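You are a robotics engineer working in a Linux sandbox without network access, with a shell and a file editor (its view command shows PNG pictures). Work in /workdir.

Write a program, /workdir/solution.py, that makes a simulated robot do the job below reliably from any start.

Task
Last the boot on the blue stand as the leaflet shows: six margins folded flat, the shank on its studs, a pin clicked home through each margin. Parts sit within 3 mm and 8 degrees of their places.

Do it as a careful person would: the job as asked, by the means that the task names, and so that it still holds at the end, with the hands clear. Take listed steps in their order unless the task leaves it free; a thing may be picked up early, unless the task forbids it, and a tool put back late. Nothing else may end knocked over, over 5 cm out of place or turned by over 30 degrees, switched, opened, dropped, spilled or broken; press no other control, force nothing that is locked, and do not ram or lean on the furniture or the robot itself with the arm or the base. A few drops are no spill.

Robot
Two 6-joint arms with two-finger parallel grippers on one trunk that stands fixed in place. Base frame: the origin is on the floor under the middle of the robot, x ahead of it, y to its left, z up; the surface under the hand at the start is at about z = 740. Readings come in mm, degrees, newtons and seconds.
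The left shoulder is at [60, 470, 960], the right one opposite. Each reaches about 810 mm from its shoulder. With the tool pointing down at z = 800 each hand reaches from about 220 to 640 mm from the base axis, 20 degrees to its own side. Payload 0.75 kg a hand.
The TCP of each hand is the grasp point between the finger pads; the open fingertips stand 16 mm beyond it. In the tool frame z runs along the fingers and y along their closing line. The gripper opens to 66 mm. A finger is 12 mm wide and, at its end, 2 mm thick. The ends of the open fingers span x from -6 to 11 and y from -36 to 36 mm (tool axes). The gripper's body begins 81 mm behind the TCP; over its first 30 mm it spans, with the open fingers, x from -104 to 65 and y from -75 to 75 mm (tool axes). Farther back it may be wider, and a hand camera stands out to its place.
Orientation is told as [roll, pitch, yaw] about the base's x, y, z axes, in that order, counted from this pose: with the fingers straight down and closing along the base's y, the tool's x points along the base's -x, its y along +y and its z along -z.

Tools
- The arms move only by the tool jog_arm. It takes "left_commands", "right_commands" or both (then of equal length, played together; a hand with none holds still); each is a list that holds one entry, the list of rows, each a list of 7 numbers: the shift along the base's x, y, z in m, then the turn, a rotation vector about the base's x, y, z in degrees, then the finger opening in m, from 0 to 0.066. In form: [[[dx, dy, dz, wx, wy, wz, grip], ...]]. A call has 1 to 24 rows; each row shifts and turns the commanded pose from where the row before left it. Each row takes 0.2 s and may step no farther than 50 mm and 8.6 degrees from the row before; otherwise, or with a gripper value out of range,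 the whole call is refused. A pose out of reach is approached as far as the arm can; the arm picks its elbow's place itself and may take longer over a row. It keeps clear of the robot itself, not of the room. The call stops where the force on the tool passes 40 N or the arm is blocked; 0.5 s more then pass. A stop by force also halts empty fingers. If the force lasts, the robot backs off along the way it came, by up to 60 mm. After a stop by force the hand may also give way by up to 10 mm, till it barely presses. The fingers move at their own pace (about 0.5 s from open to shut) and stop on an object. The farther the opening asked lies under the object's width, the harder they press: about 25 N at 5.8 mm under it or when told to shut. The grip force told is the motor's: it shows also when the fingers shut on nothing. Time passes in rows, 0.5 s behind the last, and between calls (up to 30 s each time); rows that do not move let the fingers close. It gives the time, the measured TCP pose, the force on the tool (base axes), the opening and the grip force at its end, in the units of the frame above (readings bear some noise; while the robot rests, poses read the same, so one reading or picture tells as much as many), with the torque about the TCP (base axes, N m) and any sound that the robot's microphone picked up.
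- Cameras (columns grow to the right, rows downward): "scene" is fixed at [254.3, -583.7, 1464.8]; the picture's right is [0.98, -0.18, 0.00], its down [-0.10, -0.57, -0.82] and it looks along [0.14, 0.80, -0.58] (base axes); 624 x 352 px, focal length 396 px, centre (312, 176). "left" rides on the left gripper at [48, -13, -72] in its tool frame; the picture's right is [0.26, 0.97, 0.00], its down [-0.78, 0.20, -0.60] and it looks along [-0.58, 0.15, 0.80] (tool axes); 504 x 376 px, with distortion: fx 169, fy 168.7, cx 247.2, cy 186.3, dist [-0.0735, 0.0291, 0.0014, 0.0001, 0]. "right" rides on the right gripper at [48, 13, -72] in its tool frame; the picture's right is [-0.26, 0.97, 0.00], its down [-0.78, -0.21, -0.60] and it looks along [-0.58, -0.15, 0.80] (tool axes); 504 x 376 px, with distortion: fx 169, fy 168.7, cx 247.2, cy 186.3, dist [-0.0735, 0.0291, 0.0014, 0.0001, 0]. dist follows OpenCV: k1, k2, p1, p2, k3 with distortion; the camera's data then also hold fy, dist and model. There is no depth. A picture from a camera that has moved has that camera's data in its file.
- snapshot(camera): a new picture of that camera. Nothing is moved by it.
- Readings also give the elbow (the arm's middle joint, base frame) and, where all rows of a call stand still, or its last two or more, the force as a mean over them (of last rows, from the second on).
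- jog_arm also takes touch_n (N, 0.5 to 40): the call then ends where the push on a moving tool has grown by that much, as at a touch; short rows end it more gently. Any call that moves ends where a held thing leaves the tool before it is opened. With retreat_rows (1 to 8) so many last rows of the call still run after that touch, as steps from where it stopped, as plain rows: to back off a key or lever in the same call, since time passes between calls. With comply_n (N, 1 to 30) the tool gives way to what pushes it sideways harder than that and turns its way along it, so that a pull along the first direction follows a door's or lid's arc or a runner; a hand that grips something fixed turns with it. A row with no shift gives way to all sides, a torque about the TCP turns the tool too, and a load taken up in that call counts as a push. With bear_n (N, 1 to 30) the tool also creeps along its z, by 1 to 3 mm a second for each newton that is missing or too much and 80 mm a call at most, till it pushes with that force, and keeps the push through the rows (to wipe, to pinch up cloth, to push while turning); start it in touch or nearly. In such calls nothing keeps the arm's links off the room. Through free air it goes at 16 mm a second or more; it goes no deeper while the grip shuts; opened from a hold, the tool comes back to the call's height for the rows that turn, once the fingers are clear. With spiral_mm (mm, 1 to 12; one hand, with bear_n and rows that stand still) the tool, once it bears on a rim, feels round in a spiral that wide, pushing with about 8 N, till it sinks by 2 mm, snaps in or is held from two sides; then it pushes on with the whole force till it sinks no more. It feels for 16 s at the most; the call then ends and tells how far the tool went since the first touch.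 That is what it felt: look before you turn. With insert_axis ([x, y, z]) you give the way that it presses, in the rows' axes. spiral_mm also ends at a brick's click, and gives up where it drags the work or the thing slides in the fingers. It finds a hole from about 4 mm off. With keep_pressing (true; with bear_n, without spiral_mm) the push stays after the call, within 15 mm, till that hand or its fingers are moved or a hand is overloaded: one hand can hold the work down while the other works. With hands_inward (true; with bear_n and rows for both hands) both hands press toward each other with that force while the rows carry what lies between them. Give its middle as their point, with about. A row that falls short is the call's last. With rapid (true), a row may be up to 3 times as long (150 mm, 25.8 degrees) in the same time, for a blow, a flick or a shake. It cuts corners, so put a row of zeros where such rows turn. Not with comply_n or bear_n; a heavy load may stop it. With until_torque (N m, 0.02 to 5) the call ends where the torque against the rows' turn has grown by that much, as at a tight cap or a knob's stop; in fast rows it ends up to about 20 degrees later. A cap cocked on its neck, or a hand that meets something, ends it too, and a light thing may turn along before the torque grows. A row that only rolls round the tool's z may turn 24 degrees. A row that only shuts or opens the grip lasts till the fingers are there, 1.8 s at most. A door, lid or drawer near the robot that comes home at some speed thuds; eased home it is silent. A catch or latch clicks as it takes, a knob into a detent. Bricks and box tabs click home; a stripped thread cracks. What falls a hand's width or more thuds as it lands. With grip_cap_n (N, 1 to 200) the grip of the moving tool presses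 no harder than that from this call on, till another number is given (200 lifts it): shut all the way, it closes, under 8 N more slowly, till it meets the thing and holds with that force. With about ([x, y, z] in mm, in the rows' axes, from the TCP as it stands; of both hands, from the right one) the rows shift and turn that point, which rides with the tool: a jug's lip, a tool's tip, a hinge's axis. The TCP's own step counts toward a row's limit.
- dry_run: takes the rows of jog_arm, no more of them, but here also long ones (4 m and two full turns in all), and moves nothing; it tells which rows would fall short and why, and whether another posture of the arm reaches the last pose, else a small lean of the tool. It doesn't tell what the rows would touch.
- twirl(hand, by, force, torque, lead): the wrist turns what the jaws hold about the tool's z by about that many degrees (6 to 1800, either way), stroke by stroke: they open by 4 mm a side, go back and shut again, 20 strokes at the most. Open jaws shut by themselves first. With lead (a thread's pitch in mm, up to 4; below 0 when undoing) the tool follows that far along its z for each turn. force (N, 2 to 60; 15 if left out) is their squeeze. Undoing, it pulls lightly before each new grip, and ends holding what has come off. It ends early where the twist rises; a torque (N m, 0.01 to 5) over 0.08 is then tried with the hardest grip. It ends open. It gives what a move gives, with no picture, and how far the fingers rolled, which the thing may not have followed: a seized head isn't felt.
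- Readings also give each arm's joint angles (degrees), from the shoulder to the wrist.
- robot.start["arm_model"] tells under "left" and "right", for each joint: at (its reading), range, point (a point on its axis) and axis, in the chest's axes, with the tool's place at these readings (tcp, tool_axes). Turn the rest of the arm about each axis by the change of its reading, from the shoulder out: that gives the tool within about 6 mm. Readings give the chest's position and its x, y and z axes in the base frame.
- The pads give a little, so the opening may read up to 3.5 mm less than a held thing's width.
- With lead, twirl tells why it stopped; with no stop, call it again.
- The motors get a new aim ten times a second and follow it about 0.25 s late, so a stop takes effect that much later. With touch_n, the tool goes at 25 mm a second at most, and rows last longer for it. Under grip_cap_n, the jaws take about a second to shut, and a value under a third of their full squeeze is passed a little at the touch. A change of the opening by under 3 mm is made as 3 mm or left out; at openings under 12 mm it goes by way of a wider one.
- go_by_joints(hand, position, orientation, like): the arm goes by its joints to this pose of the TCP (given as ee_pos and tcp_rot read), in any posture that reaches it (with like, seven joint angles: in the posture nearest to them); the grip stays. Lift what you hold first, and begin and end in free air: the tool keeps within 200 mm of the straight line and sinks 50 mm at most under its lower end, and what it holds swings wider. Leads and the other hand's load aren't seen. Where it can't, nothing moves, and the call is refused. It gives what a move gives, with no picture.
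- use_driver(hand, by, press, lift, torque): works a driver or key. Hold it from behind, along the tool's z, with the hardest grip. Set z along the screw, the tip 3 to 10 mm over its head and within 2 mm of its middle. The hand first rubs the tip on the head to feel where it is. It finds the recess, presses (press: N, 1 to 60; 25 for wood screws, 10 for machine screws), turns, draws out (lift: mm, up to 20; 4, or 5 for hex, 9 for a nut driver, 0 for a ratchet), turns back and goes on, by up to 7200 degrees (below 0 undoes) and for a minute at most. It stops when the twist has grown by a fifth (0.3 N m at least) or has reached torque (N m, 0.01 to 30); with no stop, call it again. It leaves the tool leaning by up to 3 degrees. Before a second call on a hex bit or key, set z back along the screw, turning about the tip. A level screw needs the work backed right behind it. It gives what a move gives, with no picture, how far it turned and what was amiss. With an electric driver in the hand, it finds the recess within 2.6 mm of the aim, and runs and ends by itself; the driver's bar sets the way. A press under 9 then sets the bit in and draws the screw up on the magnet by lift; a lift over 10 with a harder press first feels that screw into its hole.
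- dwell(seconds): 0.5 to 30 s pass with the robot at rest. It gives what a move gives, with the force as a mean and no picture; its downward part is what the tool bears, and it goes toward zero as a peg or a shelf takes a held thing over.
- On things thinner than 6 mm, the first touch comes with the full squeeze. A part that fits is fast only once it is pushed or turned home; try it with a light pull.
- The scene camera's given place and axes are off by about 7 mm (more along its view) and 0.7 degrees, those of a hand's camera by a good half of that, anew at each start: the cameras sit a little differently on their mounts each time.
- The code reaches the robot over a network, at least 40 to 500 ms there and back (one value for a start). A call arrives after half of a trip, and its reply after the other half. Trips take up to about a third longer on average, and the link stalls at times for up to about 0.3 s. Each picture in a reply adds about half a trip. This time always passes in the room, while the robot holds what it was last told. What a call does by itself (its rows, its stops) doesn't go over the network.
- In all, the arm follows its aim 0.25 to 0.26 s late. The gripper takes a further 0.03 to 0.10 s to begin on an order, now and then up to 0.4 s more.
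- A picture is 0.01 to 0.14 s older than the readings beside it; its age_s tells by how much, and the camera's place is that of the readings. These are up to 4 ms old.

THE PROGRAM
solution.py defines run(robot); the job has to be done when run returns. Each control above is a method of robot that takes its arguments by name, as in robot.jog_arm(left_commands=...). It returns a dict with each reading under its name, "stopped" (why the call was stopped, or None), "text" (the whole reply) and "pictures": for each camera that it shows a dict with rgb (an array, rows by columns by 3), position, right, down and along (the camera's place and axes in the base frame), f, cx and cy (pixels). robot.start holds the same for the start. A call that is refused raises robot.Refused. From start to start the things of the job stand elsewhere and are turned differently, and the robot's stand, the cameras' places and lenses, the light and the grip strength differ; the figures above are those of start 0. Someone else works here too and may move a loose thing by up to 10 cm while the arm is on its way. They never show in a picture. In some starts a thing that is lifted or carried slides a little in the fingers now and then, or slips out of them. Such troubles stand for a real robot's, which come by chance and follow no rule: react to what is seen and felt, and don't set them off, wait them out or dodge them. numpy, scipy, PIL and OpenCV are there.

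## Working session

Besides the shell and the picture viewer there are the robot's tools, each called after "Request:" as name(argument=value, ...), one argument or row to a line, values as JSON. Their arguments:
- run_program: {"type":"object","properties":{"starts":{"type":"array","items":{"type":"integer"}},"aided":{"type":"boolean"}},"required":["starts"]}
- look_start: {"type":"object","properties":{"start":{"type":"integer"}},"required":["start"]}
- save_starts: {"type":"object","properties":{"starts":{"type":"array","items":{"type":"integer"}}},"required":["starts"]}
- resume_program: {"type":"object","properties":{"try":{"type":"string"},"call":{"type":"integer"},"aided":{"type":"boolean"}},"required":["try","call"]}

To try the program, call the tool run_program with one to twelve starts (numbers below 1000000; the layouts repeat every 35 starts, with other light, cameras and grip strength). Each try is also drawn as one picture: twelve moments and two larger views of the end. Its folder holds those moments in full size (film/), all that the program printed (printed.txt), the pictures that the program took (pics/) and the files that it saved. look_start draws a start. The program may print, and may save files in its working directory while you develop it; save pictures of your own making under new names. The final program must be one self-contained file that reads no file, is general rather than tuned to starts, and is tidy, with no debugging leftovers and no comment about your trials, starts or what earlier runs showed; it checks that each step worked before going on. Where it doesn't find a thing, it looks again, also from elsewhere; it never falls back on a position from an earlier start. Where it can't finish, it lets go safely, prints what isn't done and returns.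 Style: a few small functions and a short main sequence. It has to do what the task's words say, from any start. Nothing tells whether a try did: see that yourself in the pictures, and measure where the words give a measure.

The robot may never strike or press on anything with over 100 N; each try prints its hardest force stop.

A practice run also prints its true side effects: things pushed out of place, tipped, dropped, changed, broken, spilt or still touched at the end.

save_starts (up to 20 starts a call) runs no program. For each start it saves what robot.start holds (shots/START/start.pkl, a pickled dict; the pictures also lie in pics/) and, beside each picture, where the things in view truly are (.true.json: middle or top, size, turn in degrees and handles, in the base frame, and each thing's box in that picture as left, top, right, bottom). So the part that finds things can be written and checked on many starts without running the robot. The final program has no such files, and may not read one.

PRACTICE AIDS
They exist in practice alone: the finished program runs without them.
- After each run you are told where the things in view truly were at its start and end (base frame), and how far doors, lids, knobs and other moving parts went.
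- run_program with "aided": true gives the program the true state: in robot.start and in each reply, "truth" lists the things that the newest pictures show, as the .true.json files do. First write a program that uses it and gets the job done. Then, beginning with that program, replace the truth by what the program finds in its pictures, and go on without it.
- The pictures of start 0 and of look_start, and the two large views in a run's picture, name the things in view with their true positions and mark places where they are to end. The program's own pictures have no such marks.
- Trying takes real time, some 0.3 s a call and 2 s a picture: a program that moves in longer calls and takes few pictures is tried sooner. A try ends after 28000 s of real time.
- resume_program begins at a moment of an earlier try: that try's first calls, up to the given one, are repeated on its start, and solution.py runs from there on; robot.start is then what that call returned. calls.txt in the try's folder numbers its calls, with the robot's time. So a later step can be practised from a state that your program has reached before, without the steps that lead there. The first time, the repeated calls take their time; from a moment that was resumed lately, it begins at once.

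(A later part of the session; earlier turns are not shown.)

View /workdir/v/a.png

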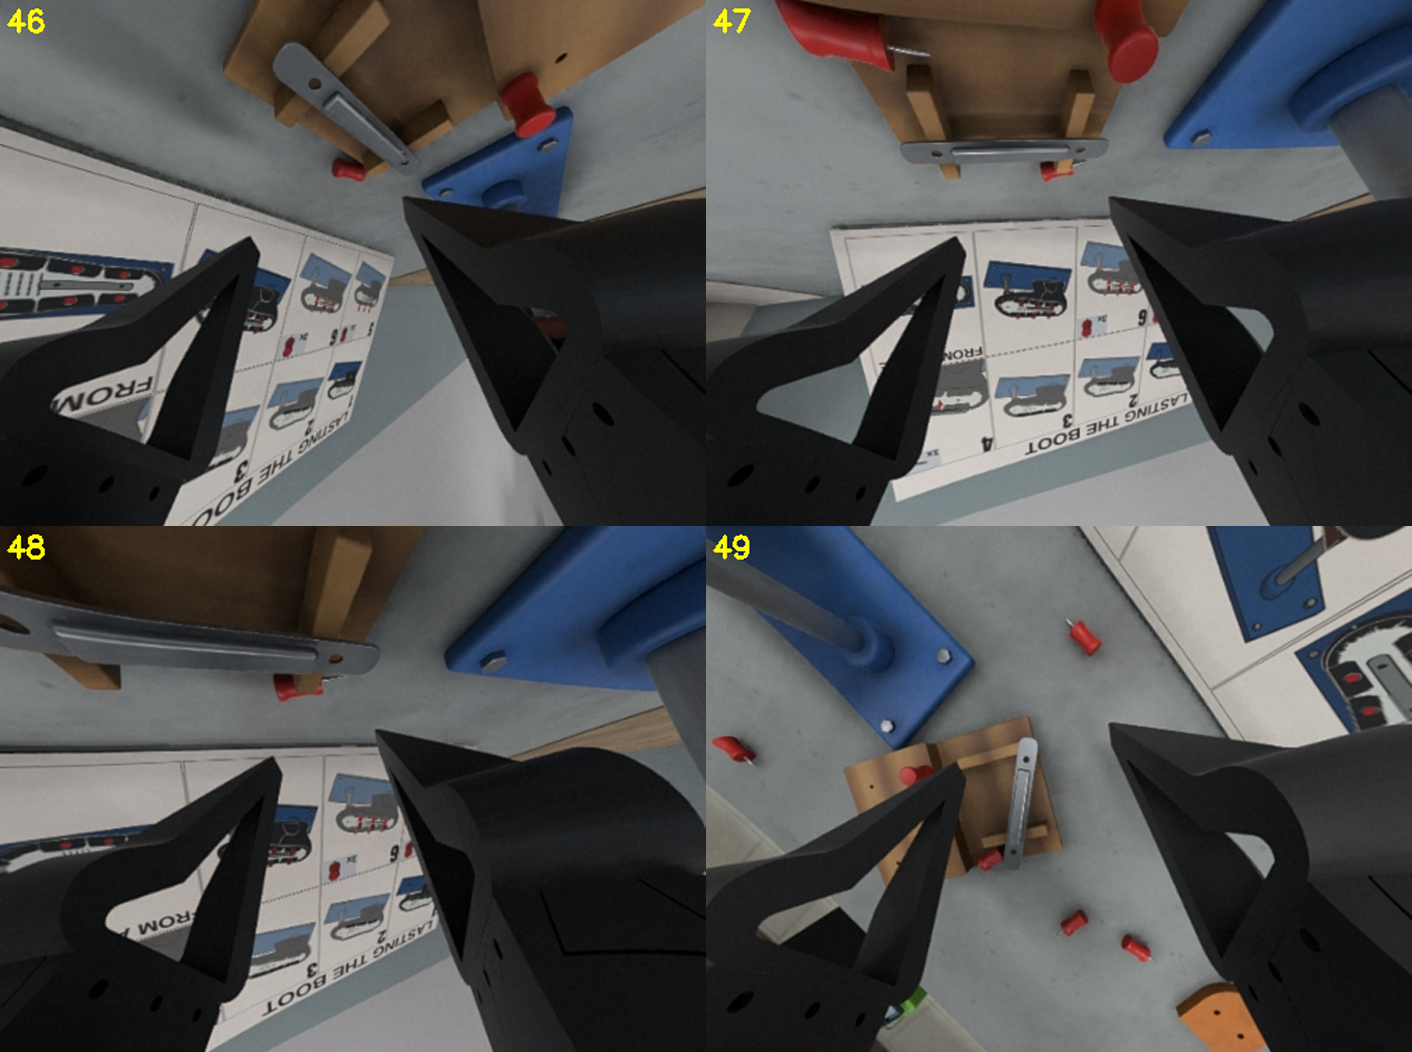

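```bash
cd /workdir && cat mk.sh && wc -l src/*.py && cat src/p6_handle.py
```

```text
#!/bin/sh
cd /workdir && cat src/p[0-9]*.py > src/lib.py && cat src/lib.py src/dbg.py "$@" > solution.py && python -c "import ast;ast.parse(open('solution.py').read())"
    38 src/dbg.py
  1575 src/lib.py
   290 src/p1_arm.py
   174 src/p2_room.py
   179 src/p3_see.py
   134 src/p4_cal.py
   221 src/p5_find.py
   327 src/p6_handle.py
   250 src/p7_job.py
    15 src/t1.py
    69 src/t2.py
    21 src/t3.py
    23 src/t4.py
  3316 total
# ---------------------------------------------------------------- handling the parts

# rest: how high its middle lies over what bears it; bite: how far the fingertips reach below that; width: the least
# opening of a sound grip; ends: its outermost points; grips: the hand's headings against it and its tilts; ready: the
# grips to set it with.
Kind = namedtuple('Kind', 'name rest bite width ends grips ready grip_cost locate spot berths')
SEAT = np.array([0.35, 19.1, 2.])        # the shank's middle on its studs, told like the boot's boxes
HOVER = 30 * UP                          # where the hand pauses over a grip
HOME = 13.                               # the height of a pin head's middle over the insole once it has clicked


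def lean(held):
    """The angle from the tool's x to a held part's axis, towards the tool's z."""
    return bearing(held.axes[::2, 0])


def level_tilt(held):
    """The hand's tilt at which a held part is level."""
    return (80 - lean(held)) % 180 - 80


def pin_berths(room, held):
    """The tool poses that have the held pin home in the next hole."""
    home = room.boot(DOTS[next_hole(room)] + HOME * UP)
    if not 28 < lean(held) < 66:
        return []
    return [placed(held.at, home, attitude(heading, 90 - lean(held))) for heading in range(-90, 91, 15)]


def shank_berths(room, held):
    """The tool poses that have the held shank on its studs; none if the fingertips would meet the insole first."""
    yaw = bearing(room.boot.axes @ (DOTS[8] - DOTS[7]))
    tools = [placed(held.at, room.boot(SEAT), attitude(yaw + half, level_tilt(held))) for half in (0, 180)]
    return [tool for tool in tools if tool(corner(tool))[2] > SOLE - 2.5]


def next_hole(room):
    return next(k for k in (3, 4, 5, 0, 1, 2) if k not in room.pinned)


def pin_grip_cost(pin, slant, tilt):
    return (((tilt - 12) / 45) ** 2 + min(12 * slant ** 2, 4) + 6 * (slant > 0.5) + 5 * (0.8 < slant < 0.95)
            + in_tray(pin) * (12 * (slant < 0.8) + (max(0, abs(tilt) - 25) / 3) ** 2))


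def shank_grip_cost(shank, slant, tilt):
    """Off its rails, slanted fingers ride up over the shank's thin edge."""
    return ((tilt - 12) / 12) ** 2 + (25 if abs(shank.at[2] - RAILS) < 6 else 200) * slant ** 2


PIN = Kind('pin', 6., 5., 9., np.array([[-10, 0, 0], [22, 0, 0]]),
           list(product((0, 12, 25, 45, 65, 80, 100, 115, 135, 155, 168), (0, 180), range(-35, 56, 10))), [(180, -35)],
           pin_grip_cost, lambda room, pin: locate_pin(room, pin.at), spot_pin, pin_berths)
SHANK = Kind('shank', 2., 3.5, 9.5, np.array([[-48, 0, 0], [48, 0, 0]]),
             list(product((0, 15, 30, 150, 165), (0, 180), range(-10, 41, 5))), [(0, 15), (180, 15)],
             shank_grip_cost, locate_shank, spot_shank, shank_berths)


def upright(part):
    return abs(part.axes[2, 0]) > 0.8


def grip_pose(kind, part, skew, tilt):
    """The tool pose for a grip at this angle to a part: by its sides or, at about a right angle, by its ends."""
    depth = (kind.bite + 2 * upright(part) - TIP_EDGE[0] * abs(np.sin(tilt * RAD))) / np.cos(tilt * RAD)
    endwise = abs(np.sin(skew * RAD) * part.axes[:2, 0] @ part.axes[:2, 0]) > 0.8
    return placed(TIP - depth * UP, part(kind.ends.mean(0) * endwise), attitude(bearing(part.axes[:, 0]) + skew, tilt))


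def gape(tool, part):
    """How far the fingers open for a grip."""
    return np.clip(10 + 38 * abs(part.axes[:, 0] @ tool.axes[:, 1]), 26, 44)


def in_hand(tool, part):
    """A part's pose in the tool frame once the pads have centred and squared it, unless they hold it by its ends."""
    local = tool.inverse() * part
    return local if abs(local.axes[1, 0]) > 0.9 else Pose(local.at * [1, 0, 1], ry(-bearing(local.axes[::2, 0])))


def easiest_berth(room, kind, held):
    distance = room.obstacles()
    return min(((strain(room.left, tool.moved(7 * UP), distance, 20), tool) for tool in kind.berths(room, held)),
               key=lambda option: option[0], default=(np.inf, None))


def grip_options(room, kind, part):
    """Cost, arm, tool pose, and whether the part can be set from that grip without being laid down again."""
    distance, clear = room.obstacles(but=part.at), (1 + max(0, TABLE + kind.rest - part.at[2])) * UP
    grips = product(range(0, 180, 15), (0, 180), (-35, 35, 45, 55)) if upright(part) else kind.grips
    for (skew, half, tilt), arm in product(grips, room.arms):
        tool = grip_pose(kind, part, skew + half, tilt)
        opening = gape(tool, part)
        cost = strain(arm, tool.moved(clear), distance, opening) / 2
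        if cost < np.inf:
            closing = np.linspace(opening, 20 if opening > 40 else 12, 4)[1:]
            cost += max(strain(arm, tool.moved(clear), distance, width) for width in closing) / 2
            cost += strain(arm, tool.moved(HOVER), distance, opening) / 2
            cost += kind.grip_cost(part, abs(part.axes[:, 0] @ tool.axes[:, 1]), tilt)
            cost += sum(6 for bad in room.mishaps if norm(bad.at - tool.at) < 20 and norm(rotvec(bad.axes @ tool.axes.T)) < 18)
            cost += 2 - 2 * unit(tool.axes[:2, 2]) @ unit((part.at - arm.shoulder)[:2]) if upright(part) else 0
            held = in_hand(tool, part)
            yield cost + 8 + (max(0, -35 - level_tilt(held), level_tilt(held) - 55) / 4) ** 2, arm, tool, False
            if arm is room.left and opening < 28:
                yield cost + easiest_berth(room, kind, held)[0] / 2, arm, tool, True


def check_hold(arm):
    if arm.width < arm.kind.width:
        raise Trouble('the %s has slipped' % arm.kind.name)


def look_at_hold(arm):
    """Make sure that the part is still in the fingers, and see how far along it has slid."""
    check_hold(arm)
    part = arm.tool * arm.held
    slide = part.inverse()(arm.kind.spot(arm.snap(), part, part.axes).at)[0]
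    arm.held = arm.held.moved(slide * arm.held.axes[:, 0])


def leverage(room, spot, pin):
    """The share of a push at this spot that keeps the block from tipping when the pin is pulled."""
    held, pulled = (np.r_[at[:2] + [52, 120], [52, 30] - at[:2]] for at in room.block.inverse()([spot, pin]))
    return (held / pulled.clip(1)).min()


def hold_block(arm, room, pin):
    """Press the block down with the shut fingers, near a pin and clear of the other hand."""
    distance, spots = room.obstacles(arm=room.other(arm)), room.block(level_grid(np.array([0, -86, 2]), (42, 28), 7.))
    tools = [placed(TIP, at, attitude(*hold)) for at in spots.reshape(-1, 3) if norm(at - pin) > 20 and leverage(room, at, pin) > 0.45
             for hold in product(range(-100, 101, 20), range(15, 66, 10))]
    _, tool = cheapest(((strain(arm, tool, distance, 0) + strain(arm, tool.moved(HOVER), distance, 0)
                         + 6 / leverage(room, tool(TIP), pin) ** 2, tool) for tool in tools),
                       'the %s hand does not reach the block' % arm.side)
    arm.opening = 0.
    drive(arm, room, tool.moved(HOVER))
    arm.glide(tool.moved(3 * UP))
    if abs(arm.touch(corner(tool)) - RAILS) > 6:
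        raise Trouble('the block is not where it was')
    arm.press(-27 * UP, corner(tool))


def pull_out(arm, room, pin):
    """Grip a pin that stands in the held-down block and pull steadily; let go if it stays or the block tips. Gives its new pose."""
    helper = room.other(arm)
    hold_block(helper, room, pin.at)
    arm.grip(0)
    held, level = arm.tool.inverse() * pin, helper.tool(TIP)[2]
    for force in np.linspace(10, 24, 24):
        arm.press(force * UP, held.at)
        helper.send([], hold=20)
        arm.send([], hold=1)
        tipped, risen = helper.tool(TIP)[2] > level + 4, arm.tool(held.at)[2] > pin.at[2] + 16
        if tipped or risen:
            break
    if tipped or not risen:
        arm.touch(held.at, 4.)
        let_go(arm)
    helper.rise(15)
    return arm.tool * held


def take(arm, room, kind, part, tool):
    """Pick a part up after a last look at it; off the rails the fingertips feel for its height. False for a poor grip."""
    room.mishaps.append(tool)
    arm.opening = gape(tool, part)
    travel(arm, room, tool.moved(HOVER))
    seen = kind.spot(arm.snap(), part, rz(bearing(part.axes[:, 0])))
    tool, tip = tool.moved(seen.at - part.at), corner(tool)
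    arm.glide(tool.moved(10 * UP))
    arm.settle(tool.moved(10 * UP))
    arm.glide(tool.moved(UP), step=3, touching=True)
    if abs(seen.at[2] - RAILS) > 6 and abs(seen.axes[2, 0]) < 0.1:
        seen = Pose(np.r_[seen.at[:2], arm.touch(tip) + kind.rest], seen.axes)
        arm.press(-2 * UP, tip, ahead=0.)
    else:
        arm.settle(tool, within=0.6)
    if upright(seen) and RAILS < seen.at[2] < RAILS + 30 and seen.axes[2, 0] < 0:
        seen = pull_out(arm, room, seen)
    elif arm.tool(tip)[2] < max(tool(tip)[2], TABLE) + 3.5:
        arm.grip(0)
    if arm.opening or arm.width < kind.width:
        arm.grip(gape(tool, part))
        arm.glide(arm.tool.moved(HOVER), step=8)
        return False
    arm.kind, arm.held = kind, in_hand(arm.tool, seen)
    room.pins = [pin for pin in room.pins if norm(pin - part.at) > 14]
    arm.glide(arm.tool.moved(HOVER), step=8)
    check_hold(arm)
    room.mishaps.pop()
    return True


def let_go(arm, play=15):
    arm.relax()
    arm.grip(arm.width + play)
    arm.held = None
    arm.glide(arm.tool.moved(HOVER), step=8)


def laying_options(arm, room):
    """Cost and tool pose for laying the held part on a free spot where the left hand gets a good grip."""
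    distance, kind, held = room.obstacles(), arm.kind, arm.held
    around = level_grid(kind.ends.mean(0), (kind.ends[1, 0] - kind.ends.mean(0)[0] + 26, 28), 14.).reshape(-1, 3)
    for x, y, heading in product(range(-150, 51, 33), range(-410, 81, 35), range(-180, 180, 20)):
        spot = room.boot([x, y, TABLE - SOLE + kind.rest])
        tool = placed(held.at, spot, attitude(heading, np.clip(level_tilt(held), -38, 58)))
        tool = tool.moved(max(0, TABLE - tool(corner(tool))[2]) * UP)
        part = Pose(spot, rz(bearing(tool.axes @ held.axes[:, 0])))
        if max(stretch(arm, tool), stretch(room.left, tool) - 130) < 590 and distance(part(around)).min() > kind.rest - 0.1:
            onward = min(strain(room.left, grip_pose(kind, part, *grip).moved(UP), distance, 26) for grip in kind.ready)
            aside = max(room.overhang(end) for end in part(around)) / 10 + ((y + 150) / 200) ** 2
            yield min(onward, 200) + aside + strain(arm, tool.moved(2 * UP), distance, 26), tool


def lay_down(arm, room):
    """Lay the held part on the table. Gives its pose there."""
    _, tool = cheapest(laying_options(arm, room), 'there is no free spot on the table')
    travel(arm, room, tool.moved(HOVER))
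    arm.glide(tool.moved(3 * UP))
    arm.touch(TIP, 4.)
    at = arm.tool * arm.held
    part = Pose(np.r_[at.at[:2], TABLE + arm.kind.rest], rz(bearing(at.axes[:, 0])))
    let_go(arm)
    if arm.kind is PIN:
        room.pins.append(part.at)
    return part


def fetch(room, kind, part):
    """Get a part into the left hand so that it can be set, by way of the table if need be."""
    for _ in range(5):
        _, arm, tool, ready = cheapest(grip_options(room, kind, part), 'no hand gets a grip on the %s' % kind.name)
        if take(arm, room, kind, part, tool):
            if ready and arm.width < 15 and easiest_berth(room, kind, arm.held)[0] < np.inf:
                return
            part = lay_down(arm, room)
        part = kind.locate(room, part)
    raise Trouble('the left hand gets no good grip on the %s' % kind.name)


# ---------------------------------------------------------------- raking in pins that lie out of reach

REACH = 685.      # how far from its shoulder, seen from above, the right hand grips a pin with ease


def beyond_reach(room, at):
    return norm((at - room.right.shoulder)[:2]) - REACH


def far_pins(room):
    """The pins on the table behind the boot that lie at the end of the right hand's reach, or beyond it."""
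    return [pin for pin in room.pins if pin[0] > room.boot.at[0] + 55 and pin[2] < TRAY and beyond_reach(room, pin) > -25]


def take_rake(room):
    """Grip the shank by one end, so aslant that it will hang from the outstretched hand. Gives the pose of that grip."""
    arm, shank, distance = room.right, locate_shank(room, room.shank), room.obstacles()
    tools = [grip_pose(SHANK, shank, half, -42).moved(39 * rz(half) @ shank.axes[:, 0] - 3 * UP) for half in (0, 180)]
    _, tool = cheapest(((strain(arm, tool.moved(6 * UP), distance, 26), tool) for tool in tools), 'the shank cannot serve as a rake')
    if not take(arm, room, SHANK, shank, tool):
        raise Trouble('the right hand gets no grip on the end of the shank')
    return shank * arm.held.inverse()


def stroke_options(room, pin, end):
    """Cost, the tool pose that has the rake's end on the table behind a pin, and the pull from there."""
    arm, distance, floor = room.right, room.obstacles(but=pin), np.r_[pin[:2], TABLE + 2]

    def outcome(pull):
        track = np.linspace(floor, floor + pull, 6)[:, None] + level_grid(ORIGIN, (18, 18), 6.).reshape(-1, 3)
        crowded = np.mean(distance(track.reshape(-1, 3)).reshape(6, -1) < 1.9, 1)
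        return 150 * crowded.mean() + 60 * crowded[-1] + max(0, beyond_reach(room, pin + pull)) / 4 + norm(pull) / 100
    for way in (-rz(angle)[:, 0] for angle in range(20, 111, 5)):
        pull = min((way * length for length in range(40, 111, 10)), key=outcome)
        worth = outcome(pull)
        for aside, tilt, behind in product(range(-30, 31, 10), (60, 64, 68, 72), (24, 18, 14, 11, 8)):
            tool = placed(end, floor - behind * way, attitude(bearing(-way) + aside, tilt))
            cost = strain(arm, tool, distance, 12) + strain(arm, tool.moved(pull + behind * way), distance, 12) / 2
            yield cost + worth + (aside / 12) ** 2 + ((tilt - 60) / 6) ** 2 + ((24 - behind) / 4) ** 2, tool, pull + behind * way


def rake(room, pin):
    """Draw a pin nearer with three strokes side by side, as far as there is room for them."""
    arm, distance = room.right, room.obstacles(but=pin)
    end = max(arm.held(SHANK.ends), key=lambda point: point[2])
    _, tool, pull = cheapest(stroke_options(room, pin, end), 'the rake does not reach the pin')
    travel(arm, room, tool.moved(HOVER + pull / 3))
    for aside in (0, 12, -12):
        start = tool.moved(aside * np.cross(UP, unit(pull)))
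        clear = distance(np.linspace(start(end), tool(end) + pull, 12)).min() > 1.9
        if aside == 0 or clear and joints_for(arm.shoulder, start) is not None:
            arm.glide(start.moved(22 * UP))
            arm.settle(start.moved(22 * UP), end, 1.)
            arm.glide(start.moved(2 * UP), step=3, touching=True)
            floor = arm.touch(end, 3.)
            arm.relax()
            arm.glide(tool.moved(pull + (floor - TABLE) * UP), step=3, touching=True)
            arm.rise(22)
            check_hold(arm)


def put_back(room, grip):
    """Set the held part down where it was taken."""
    arm = room.right
    travel(arm, room, grip.moved(HOVER))
    arm.glide(grip.moved(8 * UP))
    arm.settle(grip.moved(8 * UP))
    arm.glide(grip.moved(UP), step=3, touching=True)
    let_go(arm)


def gather(room):
    """Lay the far pins nearer, while the shank is still free to rake in those that no hand gets."""
    while room.gatherings < 12 and far_pins(room):
        room.gatherings += 1
        pin = locate_pin(room, far_pins(room)[0])
        cost, arm, tool, _ = min(grip_options(room, PIN, pin), key=lambda option: option[0], default=[np.inf] * 4)
        if cost > 35:
            grip = take_rake(room)
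            rake(room, pin.at)
            put_back(room, grip)
            look_round(room)
        elif take(arm, room, PIN, pin, tool):
            lay_down(arm, room)
```

```bash
cd /workdir && cat src/p7_job.py && cat src/t2.py src/t4.py src/dbg.py && cat dev/sum.sh
```

```text
# ---------------------------------------------------------------- the steps of the job

HINGES = np.array([[-40.3, -53, 2], [-35.5, 0, 2], [-31, 53, 2], [39.3, -53, 2], [35.8, 0, 2], [31.6, 53, 2]])


def shut_fingers_over(room, places):
    """Bring the left hand's shut fingers over the first of these places. Gives tool axes that suit them all."""
    arm, distance = room.left, room.obstacles(but=places[-1])
    _, axes = cheapest(((sum(strain(arm, placed(TIP, at + 28 * UP, attitude(heading, tilt)), distance, 0) for at in places)
                         + ((tilt - 12) / 12) ** 2 + (heading / 60) ** 2, attitude(heading, tilt))
                        for heading, tilt in product(range(-90, 46, 15), range(5, 36, 10))), 'the left hand does not reach the sole')
    over = placed(TIP, places[0] + 28 * UP, axes)
    if arm.opening == 0 and norm(arm.tool.at - over.at) < 130 and norm(rotvec(arm.tool.axes @ axes.T)) < 20:
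        arm.glide(over, step=15)
    else:
        travel(arm, room, over)
        arm.grip(0)
    arm.settle(over, within=1.5)
    return axes


def fold(room, k):
    """Sweep a margin over with the shut fingers and press it down. True if it then lies low."""
    arm, inward = room.left, np.array([-np.sign(HINGES[k, 0]), 0, 0])
    outside, over, down = (room.boot(HINGES[k] + ahead * inward + height * UP) for ahead, height in ((-15, 10), (6, 10), (12, 5)))
    axes = shut_fingers_over(room, [outside, down])
    tip = corner(arm.tool)
    arm.glide(placed(TIP, outside, axes), step=4)
    arm.glide(placed(TIP, over, axes), step=4, touching=True)
    arm.glide(placed(tip, down, axes), step=4, touching=True)
    arm.touch(tip)
    arm.press(-14 * UP, tip)
    height = arm.tool(tip)[2] - SOLE
    arm.rise(36)
    return height < 5


def covered(room, view, k):
    """Whether a margin covers the white insole to both sides of its hole."""
    grey = view.colours(room.boot(np.array([[DOTS[k] + [0, y, 2] for y in (-12, -8, 8, 12)],
                                            [[x, y, 0] for x in (-8, 8) for y in (-88, -80)]]))).mean(2)
    return np.median(grey[0]) < 0.6 * np.median(grey[1])


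def fold_side(room, margins):
    for _ in range(3):
        low = [fold(room, k) for k in margins]
        view = look(room.left, room, room.boot([0, -10, 0]), 150, held_like(-80, 10), 15)
        margins = [k for k, flat in zip(margins, low) if not (flat and covered(room, view, k))]
        if not margins:
            return
    raise Trouble('a margin will not lie flat')


def seek(room, clear, sinks):
    """Carry the held part to its berth and set it down from this height, at the likeliest spot left, till it sinks."""
    arm = room.left
    _, berth = easiest_berth(room, arm.kind, arm.held)
    home, drift = berth(arm.held.at), np.zeros(3)
    spots = level_grid(ORIGIN, (10, 5), 0.5).reshape(-1, 3)
    odds = (1 + norm(spots / [3.5, 2, 1]) ** 2) ** -2.5
    spots = spots @ rz(bearing(berth.axes[:, 1]) - 90).T
    travel(arm, room, berth.moved((clear + 20) * UP))
    for count in range(20):
        if count % 4 == 0:
            look_at_hold(arm)
        point = arm.held(arm.kind.ends[1] * (arm.kind is PIN))
        hole = placed(arm.held.at, home, berth.axes)(point)
        spot = spots[((norm(spots[:, None] - spots) < 1.6) @ odds).argmax()]
        over = placed(point, hole + spot - drift + (clear + 2) * UP, berth.axes)
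        arm.glide(over.moved(UP), step=4)
        arm.settle(over, point, 0.7)
        if norm(arm.tool(point) - over(point)) > 5:
            raise Trouble('the %s is held up over its place' % arm.kind.name)
        arm.glide(placed(point, over(point) - 5 * UP, arm.tool.axes), step=2, touching=True)
        if sinks(arm, point, hole[2]):
            return
        landed = (arm.tool(point) - hole) * [1, 1, 0]
        odds, drift = odds * (1 - 0.9 * np.exp(-(norm(spots - landed) / 1.8) ** 4)), drift + (landed - spot).clip(-2, 2) / 2
        arm.rise(7)
        check_hold(arm)
    raise Trouble('the %s does not go in' % arm.kind.name)


def shank_sinks(arm, point, seat):
    return arm.touch(point, 5.) - seat < 3.3


def pin_sinks(arm, point, home):
    """Push harder and harder while the pin's point is deeper than it could be beside the hole, slides in the grip allowed for."""
    start, clicks = arm.tool(point), arm.clicks
    for force in range(6, 28, 3):
        arm.press(-force * UP, point)
        if arm.clicks > clicks:
            arm.press(-min(force, 21) * UP, point)
            return True
        if force in (12, 27):
            arm.relax()
            look_at_hold(arm)
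        at = arm.tool(arm.held(PIN.ends[1]))
        if at[2] - home > (9.8 if force < 12 else 6.3) or norm((at - start)[:2]) > 4.5:
            return False
    return True


def press_on(room, at, force):
    """Press with the shut fingers on something whose top is at this place, till it clicks or bears that force.
    Gives whether it has clicked, and how far it went down."""
    arm = room.left
    axes, clicks = shut_fingers_over(room, [at]), arm.clicks
    arm.glide(placed(TIP, at + 7 * UP, axes))
    arm.settle(placed(TIP, at + 7 * UP, axes))
    arm.touch(TIP)
    for push in range(10, force + 1, 3):
        arm.press(-push * UP, TIP)
        if arm.clicks > clicks or arm.stopped:
            break
    sunk = at[2] - arm.tool(TIP)[2]
    arm.rise()
    return arm.clicks > clicks, sunk


def studs_show(room, view):
    """Whether the brass of both studs shows."""
    patches = [view.colours(level_grid(room.boot(stud + 2 * UP), (1.5, 1.5), 0.5)) for stud in DOTS[7:]]
    return all(((patch[..., :2].mean(2) - patch[..., 2]) / (patch.mean(2) + 30)).max() > 0.2 for patch in patches)


def set_shank(room):
    fetch(room, SHANK, locate_shank(room, room.shank))
    seek(room, 7, shank_sinks)
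    let_go(room.left, 7)
    press_on(room, room.boot(SEAT + 3 * UP), 10)
    views = list(boot_views(room))
    seat = Pose(room.boot(SEAT), room.boot.axes @ rz(-90))
    score, seen = best_shank(views, seat, (8, 8), 0.5, range(8), range(-6, 7, 2))
    if score < 1 or norm(seen.at - seat.at) > 4 or not any(studs_show(room, view) for view in views):
        raise Trouble('the shank is not on its studs')
    room.seated = True


def next_pin(room):
    """The pose of the pin to go for. One left on the sole comes first; those on the block, which may shift, come last."""
    def rank(pin):
        return pin[2] < SOLE, sum(norm(pin - tried) < 15 for tried in room.tried), pin[2] > TRAY - 1, pin[0]
    if not room.pins:
        raise Trouble('no more pins are to be seen')
    at = min(room.pins, key=rank)
    room.tried.append(at)
    return locate_pin(room, at)


def stands_over(pin, home):
    return upright(pin) and norm((pin.at - home)[:2]) < 5 and abs(pin.at[2] - home[2]) < 9


def push_in(room, pin):
    """Fetch a pin and push it into the next hole. True if it has clicked."""
    fetch(room, PIN, pin)
    clicks = room.left.clicks
    seek(room, 11.5, pin_sinks)
    let_go(room.left)
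    return room.left.clicks > clicks


def press_home(room, home):
    """Press on a pin that stands in its hole, till it clicks or bears the whole push as low as a pin that is home."""
    room.pins.append(home + 3 * UP)
    if not stands_over(locate_pin(room, room.pins[-1]), home):
        raise Trouble('the pin does not stand in its hole')
    clicked, sunk = press_on(room, home + 14 * UP, 31)
    if not (clicked or 2.5 < sunk < 8):
        raise Trouble('the pin has not clicked')
    room.pins = [pin for pin in room.pins if norm(pin - home) > 14]


def set_pin(room):
    hole, pin = next_hole(room), next_pin(room)
    home = room.boot(DOTS[hole] + HOME * UP)
    if stands_over(pin, home) or not push_in(room, pin):
        press_home(room, home)
    room.pinned.append(hole)


def inspect(room):
    """Look at the finished work, and press again on a pin that stands high."""
    seen = triangulate(list(boot_views(room)))
    for hole in room.pinned:
        home = room.boot(DOTS[hole] + HOME * UP)
        pin = min(seen, key=lambda at: norm(at - home), default=ORIGIN)
        if norm(pin - home) > 12:
            print('the pin in hole %d has clicked, but the last look does not show it' % (hole + 1))
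        elif pin[2] - home[2] > 2.5:
            press_on(room, home + 12 * UP, 22)


def prepare(room):
    survey(room, calibrate(room))


def free_hands(room):
    """Lay down whatever is held and take the hands away."""
    for arm in room.arms:
        arm.relax()
        if joints_for(arm.shoulder, arm.tool.moved(HOVER)) is not None:
            arm.glide(arm.tool.moved(HOVER))
    for arm in room.arms:
        if arm.held:
            lay_down(arm, room)
        park(arm, room)


def persist(step, room, *details, attempts=8):
    """Do a step; when it goes wrong, free the hands, look round and begin it again."""
    for attempt in range(1, attempts + 1):
        try:
            if attempt > 1:
                room.rounds += 1
                free_hands(room)
                if room.shank:
                    look_round(room)
            return step(room, *details)
        except Trouble as trouble:
            print('%s, attempt %d: %s' % (step.__name__, attempt, trouble))
            if attempt == attempts:
                raise


def left_to_do(room):
    return ['folding the margins'] * (not room.folded) + ['the shank'] * (not room.seated) + ['%d pins' % (6 - len(room.pinned))]


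def run(robot):
    room = Room(robot)
    try:
        persist(prepare, room, attempts=3)
        persist(fold_side, room, [0, 1, 2])
        persist(fold_side, room, [3, 4, 5])
        room.folded = True
        persist(gather, room)
        persist(set_shank, room)
        for _ in range(6):
            persist(set_pin, room)
        inspect(room)
    except (Trouble, robot.Refused) as trouble:
        print('Stopped, as %s. Not done: %s.' % (trouble, ', '.join(left_to_do(room))))
    try:
        persist(free_hands, room, attempts=3)
    except (Trouble, robot.Refused) as trouble:
        print('The hands are not parked, as %s.' % trouble)
def traced(name, show):
    f = globals()[name]
    @functools.wraps(f)
    def g(*a, **k):
        try: r = f(*a, **k)
        except Trouble as e:
            if not hasattr(e, 'told'): note('  TROUBLE in', name, e)
            e.told = 1; raise
        t = show(r, *a, **k)
        if t is not None: note(name, t)
        return r
    globals()[name] = g; return g
def ps(p): return '%s y%.0f e%.0f' % (p.at.round(1), bearing(p.axes[:, 0]), np.arcsin(np.clip(p.axes[2, 0], -1, 1)) / RAD)
def truth(word, at):
    T = [t for t in STATE['truth'] or [] if word in t['name']]
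    if not T: return ''
    t = min(T, key=lambda t: norm(t['centre'] - at)); return 'TRUE %s y%s t%s' % (t['centre'], t['yaw'], t['tilt'])
def att(t): return 'h%.0f t%.0f' % (bearing(np.cross(t.axes[:, 1], UP)), np.arcsin(np.clip(-t.axes[2, 0], -1, 1)) / RAD)
def vk(): return 'v%d' % (len(LOG['views']) - 1)
traced('calibrate', lambda r, room: '%s %s boot %s' % (room.left.error, room.right.error, ps(room.boot)))
traced('survey', lambda r, room, views: '%s shank %s block %s pins %s' % (vk(), ps(room.shank), room.block and ps(room.block), np.array(room.pins).round().tolist()))
traced('fold', lambda r, room, k: None if r else '%d NOT LOW' % k)
traced('covered', lambda r, room, v, k: None if r else '%d NOT COVERED' % k)
traced('fold_side', lambda r, room, m: '%s %s' % (vk(), [t['now'] for t in STATE['truth'] or [] if 'now' in t]))
traced('fit_pin', lambda r, blobs, at: None if r[1] < 0.7 else 'miss %.2f %s' % (r[1], ps(r[0])))
_bs = best_shank
def best_shank(views, *a, **k):
    r = _bs(views, *a, **k); note('  best_shank', len(views), '%.2f' % r[0], ps(r[1])); return r
_sh = shaft
def shaft(v, p): r = _sh(v, p); STATE.setdefault('sh', []).append(round(float(r), 2)); return r
def pop(k): return STATE.pop(k, None)
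traced('locate_pin', lambda r, room, at: '%s %s shaft %s %s' % (vk(), ps(r), pop('sh'), truth('lasting pin', r.at)))
traced('locate_shank', lambda r, room, s: '%s %s %s' % (vk(), ps(r), truth('shank', r.at)))
traced('spot_pin', lambda r, v, p, ax: '%s by %s %s' % (vk(), ((r.at - p.at) @ p.axes).round(1), '' if not v.arm.held else 'at %s %s' % (r(np.array([6., 0, 0])).round(1), truth('lasting pin', r.at))))
traced('spot_shank', lambda r, v, p, ax: '%s by %s' % (vk(), ((r.at - p.at) @ p.axes).round(1)))
PIN = PIN._replace(spot=spot_pin); SHANK = SHANK._replace(spot=spot_shank, locate=locate_shank)
traced('take', lambda r, arm, room, kind, part, tool: 'NOT HELD %s %s' % (arm.side, att(tool)) if not r else '%s %s w%.1f held %s a%.0f %s' % (arm.side, att(tool), arm.width, arm.held.at.round(1), lean(arm.held), truth(kind.name.replace('pin', 'lasting pin'), arm.tool.at)))
traced('lay_down', lambda r, arm, room: '%s %s %s' % (arm.side, att(arm.tool), ps(r)))
traced('cheapest', lambda r, o, t: None if r[0] < 12 else 'cost %.1f (%s)' % (r[0], t))
traced('press_on', lambda r, room, at, f: str(r) + ' '.join('%d:%.1f' % (f, y - at[2]) for f, y in pop('pr') or []))
traced('studs_show', lambda r, room, v: 'v%d %s' % (v.k, r))
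traced('shank_sinks', lambda r, arm, p, z: '%s %.1f at %s' % (r, arm.tool(p)[2] - z, (arm.tool(p) - ROOM[0].boot(SEAT))[:2].round(1)))
_press, _touch = Arm.press, Arm.touch
def press(s, force, point, ahead=0.5): _press(s, force, point, ahead); STATE.setdefault('pr', []).append((round(float(-force[2])), s.tool(point)[2]))
def touch(s, point, force=6.):
    pop('pr'); r = _touch(s, point, force); note('  touch', s.side, [round(float(z), 1) for _, z in pop('pr')]); return r
Arm.press, Arm.touch = press, touch
_ps = pin_sinks
def pin_sinks(arm, p, z):
    pop('pr'); h = ROOM[0].boot(DOTS[next_hole(ROOM[0])]); a = arm.tool(p) - h; r = _ps(arm, p, z); note('  depth', round(float(arm.tool(arm.held(PIN.ends[1]))[2] - z), 1))
    note('pin_sinks', r, att(arm.tool), 'from', a[:2].round(1), 'to', (arm.tool(p) - h)[:2].round(1), ' '.join('%d:%.1f' % (f, y - z) for f, y in pop('pr'))); return r
traced('rake', lambda r, room, pin: str(pin.round()))
for n in ('set_pin', 'gather', 'set_shank', 'look_round', 'free_hands'): traced(n, lambda *a, **k: None)
ROOM = []
_room = Room.__init__
def room_init(s, robot): _room(s, robot); ROOM.append(s)
Room.__init__ = room_init
_tri = triangulate
def triangulate(views):
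    r = _tri(views)
    if len(ROOM[0].pinned) == 6: note('final', np.array([ROOM[0].boot.inverse()(p) for p in r if p[2] > 900]).round(1).tolist())
    return r
_run = run
def main(robot):
    _run(robot); room = ROOM[0]; LOG['boot'] = tuple(room.boot)
    note('DONE' if len(room.pinned) == 6 else 'NOT DONE')
run = guard(main)
traced('hold_block', lambda r, arm, room, pin: '%s %s lever %.2f at %s F %s' % (arm.side, att(arm.tool), leverage(room, arm.tool(TIP), pin), arm.tool(TIP).round(1), STATE['force']))
traced('pull_out', lambda r, arm, room, pin: '%s open %.0f %s' % (ps(r), arm.opening, ' '.join('%d:%.1f' % (-f, y - pin.at[2]) for f, y in pop('pr') or [])))
def move_away(room, kind, part):
    _, arm, tool, ready = cheapest(grip_options(room, kind, part), 'no hand gets a grip on the %s' % kind.name)
    if take(arm, room, kind, part, tool):
        return lay_down(arm, room)
def clear_shank(room):
    if not move_away(room, SHANK, locate_shank(room, room.shank)): raise Trouble('no shank')
    room.seated = True
def clear_block(room):
    for _ in range(8):
        high = [p for p in room.pins if p[2] > TRAY - 1]
        if not high:
            look_round(room)
            if not [p for p in room.pins if p[2] > TRAY - 1]: return
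            continue
        move_away(room, PIN, locate_pin(room, min(high, key=lambda p: p[0])))
def main(robot):
    room = Room(robot)
    persist(prepare, room, attempts=3)
    persist(gather, room, attempts=4)
    persist(clear_shank, room, attempts=3)
    persist(clear_block, room, attempts=3)
    free_hands(room); note('DONE')
run = guard(main)
# ---- development harness (not part of the final program)
import pickle, time, signal, traceback, functools
np.set_printoptions(precision=2, suppress=True, linewidth=190)
LOG = dict(views=[], moves=[], notes=[], start=None)
STATE = dict(truth=None, clock=0., calls=0, t0=time.time(), arms={})
def note(*a): print('[%d %.0fs]' % (STATE['calls'], STATE['clock']), *a)
class Spy:
    def __init__(s, robot): s.r = robot; s.start = robot.start; s.Refused = robot.Refused
    def jog_arm(s, **kw):
        r = s.r.jog_arm(**kw); STATE['calls'] += 1; STATE['clock'] = r['clock']; side = list(kw)[0].split('_')[0]
        extra = [k for k in r['text'].split('\n') if k.split(':')[0].split('_')[0].split(' ')[0] not in ('clock', 'left', 'right', 'chest', 'stops') or 'short' in k]
        if extra: note('TEXT', str(extra)[:260])
        STATE['force'] = r[side + '_wrist_force']; STATE['reply'] = r
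        return r
    def snapshot(s, camera):
        r = s.r.snapshot(camera=camera); STATE['calls'] += 1; STATE['truth'] = r.get('truth'); STATE['pic'] = r['pictures'][camera]; return r
_read, _snap, _init = Arm.read, Arm.snap, Arm.__init__
def init(s, robot, side): _init(s, robot, side); STATE['arms'][side] = s
def read(s, r):
    _read(s, r)
    if hasattr(s, 'aim'): LOG['moves'].append(dict(side=s.side, call=STATE['calls'], aim=s.aim.copy(), raw=s.raw.copy(), error=s.error.copy(), force=np.array(r[s.side + '_wrist_force']), torque=np.array(r[s.side + '_wrist_torque']), width=s.width, opening=s.opening, way=s.way.copy()))
def snap(s):
    v = _snap(s); import sys; v.k = len(LOG['views']); f = sys._getframe(1)
    pic = dict(STATE['pic']); pic['rgb'] = cv2.imencode('.png', np.ascontiguousarray(pic['rgb']))[1]
    LOG['views'].append(dict(side=s.side, call=STATE['calls'], raw=s.raw.copy(), error=s.error.copy(), mount=tuple(s.mount), pic=pic, truth=STATE['truth'], width=s.width, by=f.f_code.co_name + '<' + f.f_back.f_code.co_name))
    return v
Arm.read, Arm.snap, Arm.__init__ = read, snap, init
def guard(main):
    def run(robot):
        def bang(*a): raise KeyboardInterrupt('watchdog')
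        signal.signal(signal.SIGALRM, bang); signal.alarm(3000)
        LOG['start'] = robot.start.get('truth')
        try: main(Spy(robot))
        except BaseException: print(traceback.format_exc())
        note('END real %.0f s, cpu %.0f s, %d pictures' % (time.time() - STATE['t0'], time.process_time(), len(LOG['views'])))
        LOG['errors'] = {k: a.error for k, a in STATE['arms'].items()}
        pickle.dump(LOG, open('log.pkl', 'wb')); print(' ' * 1900)
    return run
#!/bin/sh
# compact digest of tries
for r in /workdir/runs/$1*; do echo "== $r"; grep '^\[' $r/printed.txt | grep 'TROUBLE\|TEXT\|cost\|_sinks False\|shank_sinks\|DONE\|END\|NOT\|press_on\|miss' | grep -v 'heard: snap' | sed 's/ (the readings are.*//; s/, approached as far as the arm can//' | cut -c1-150; done
```

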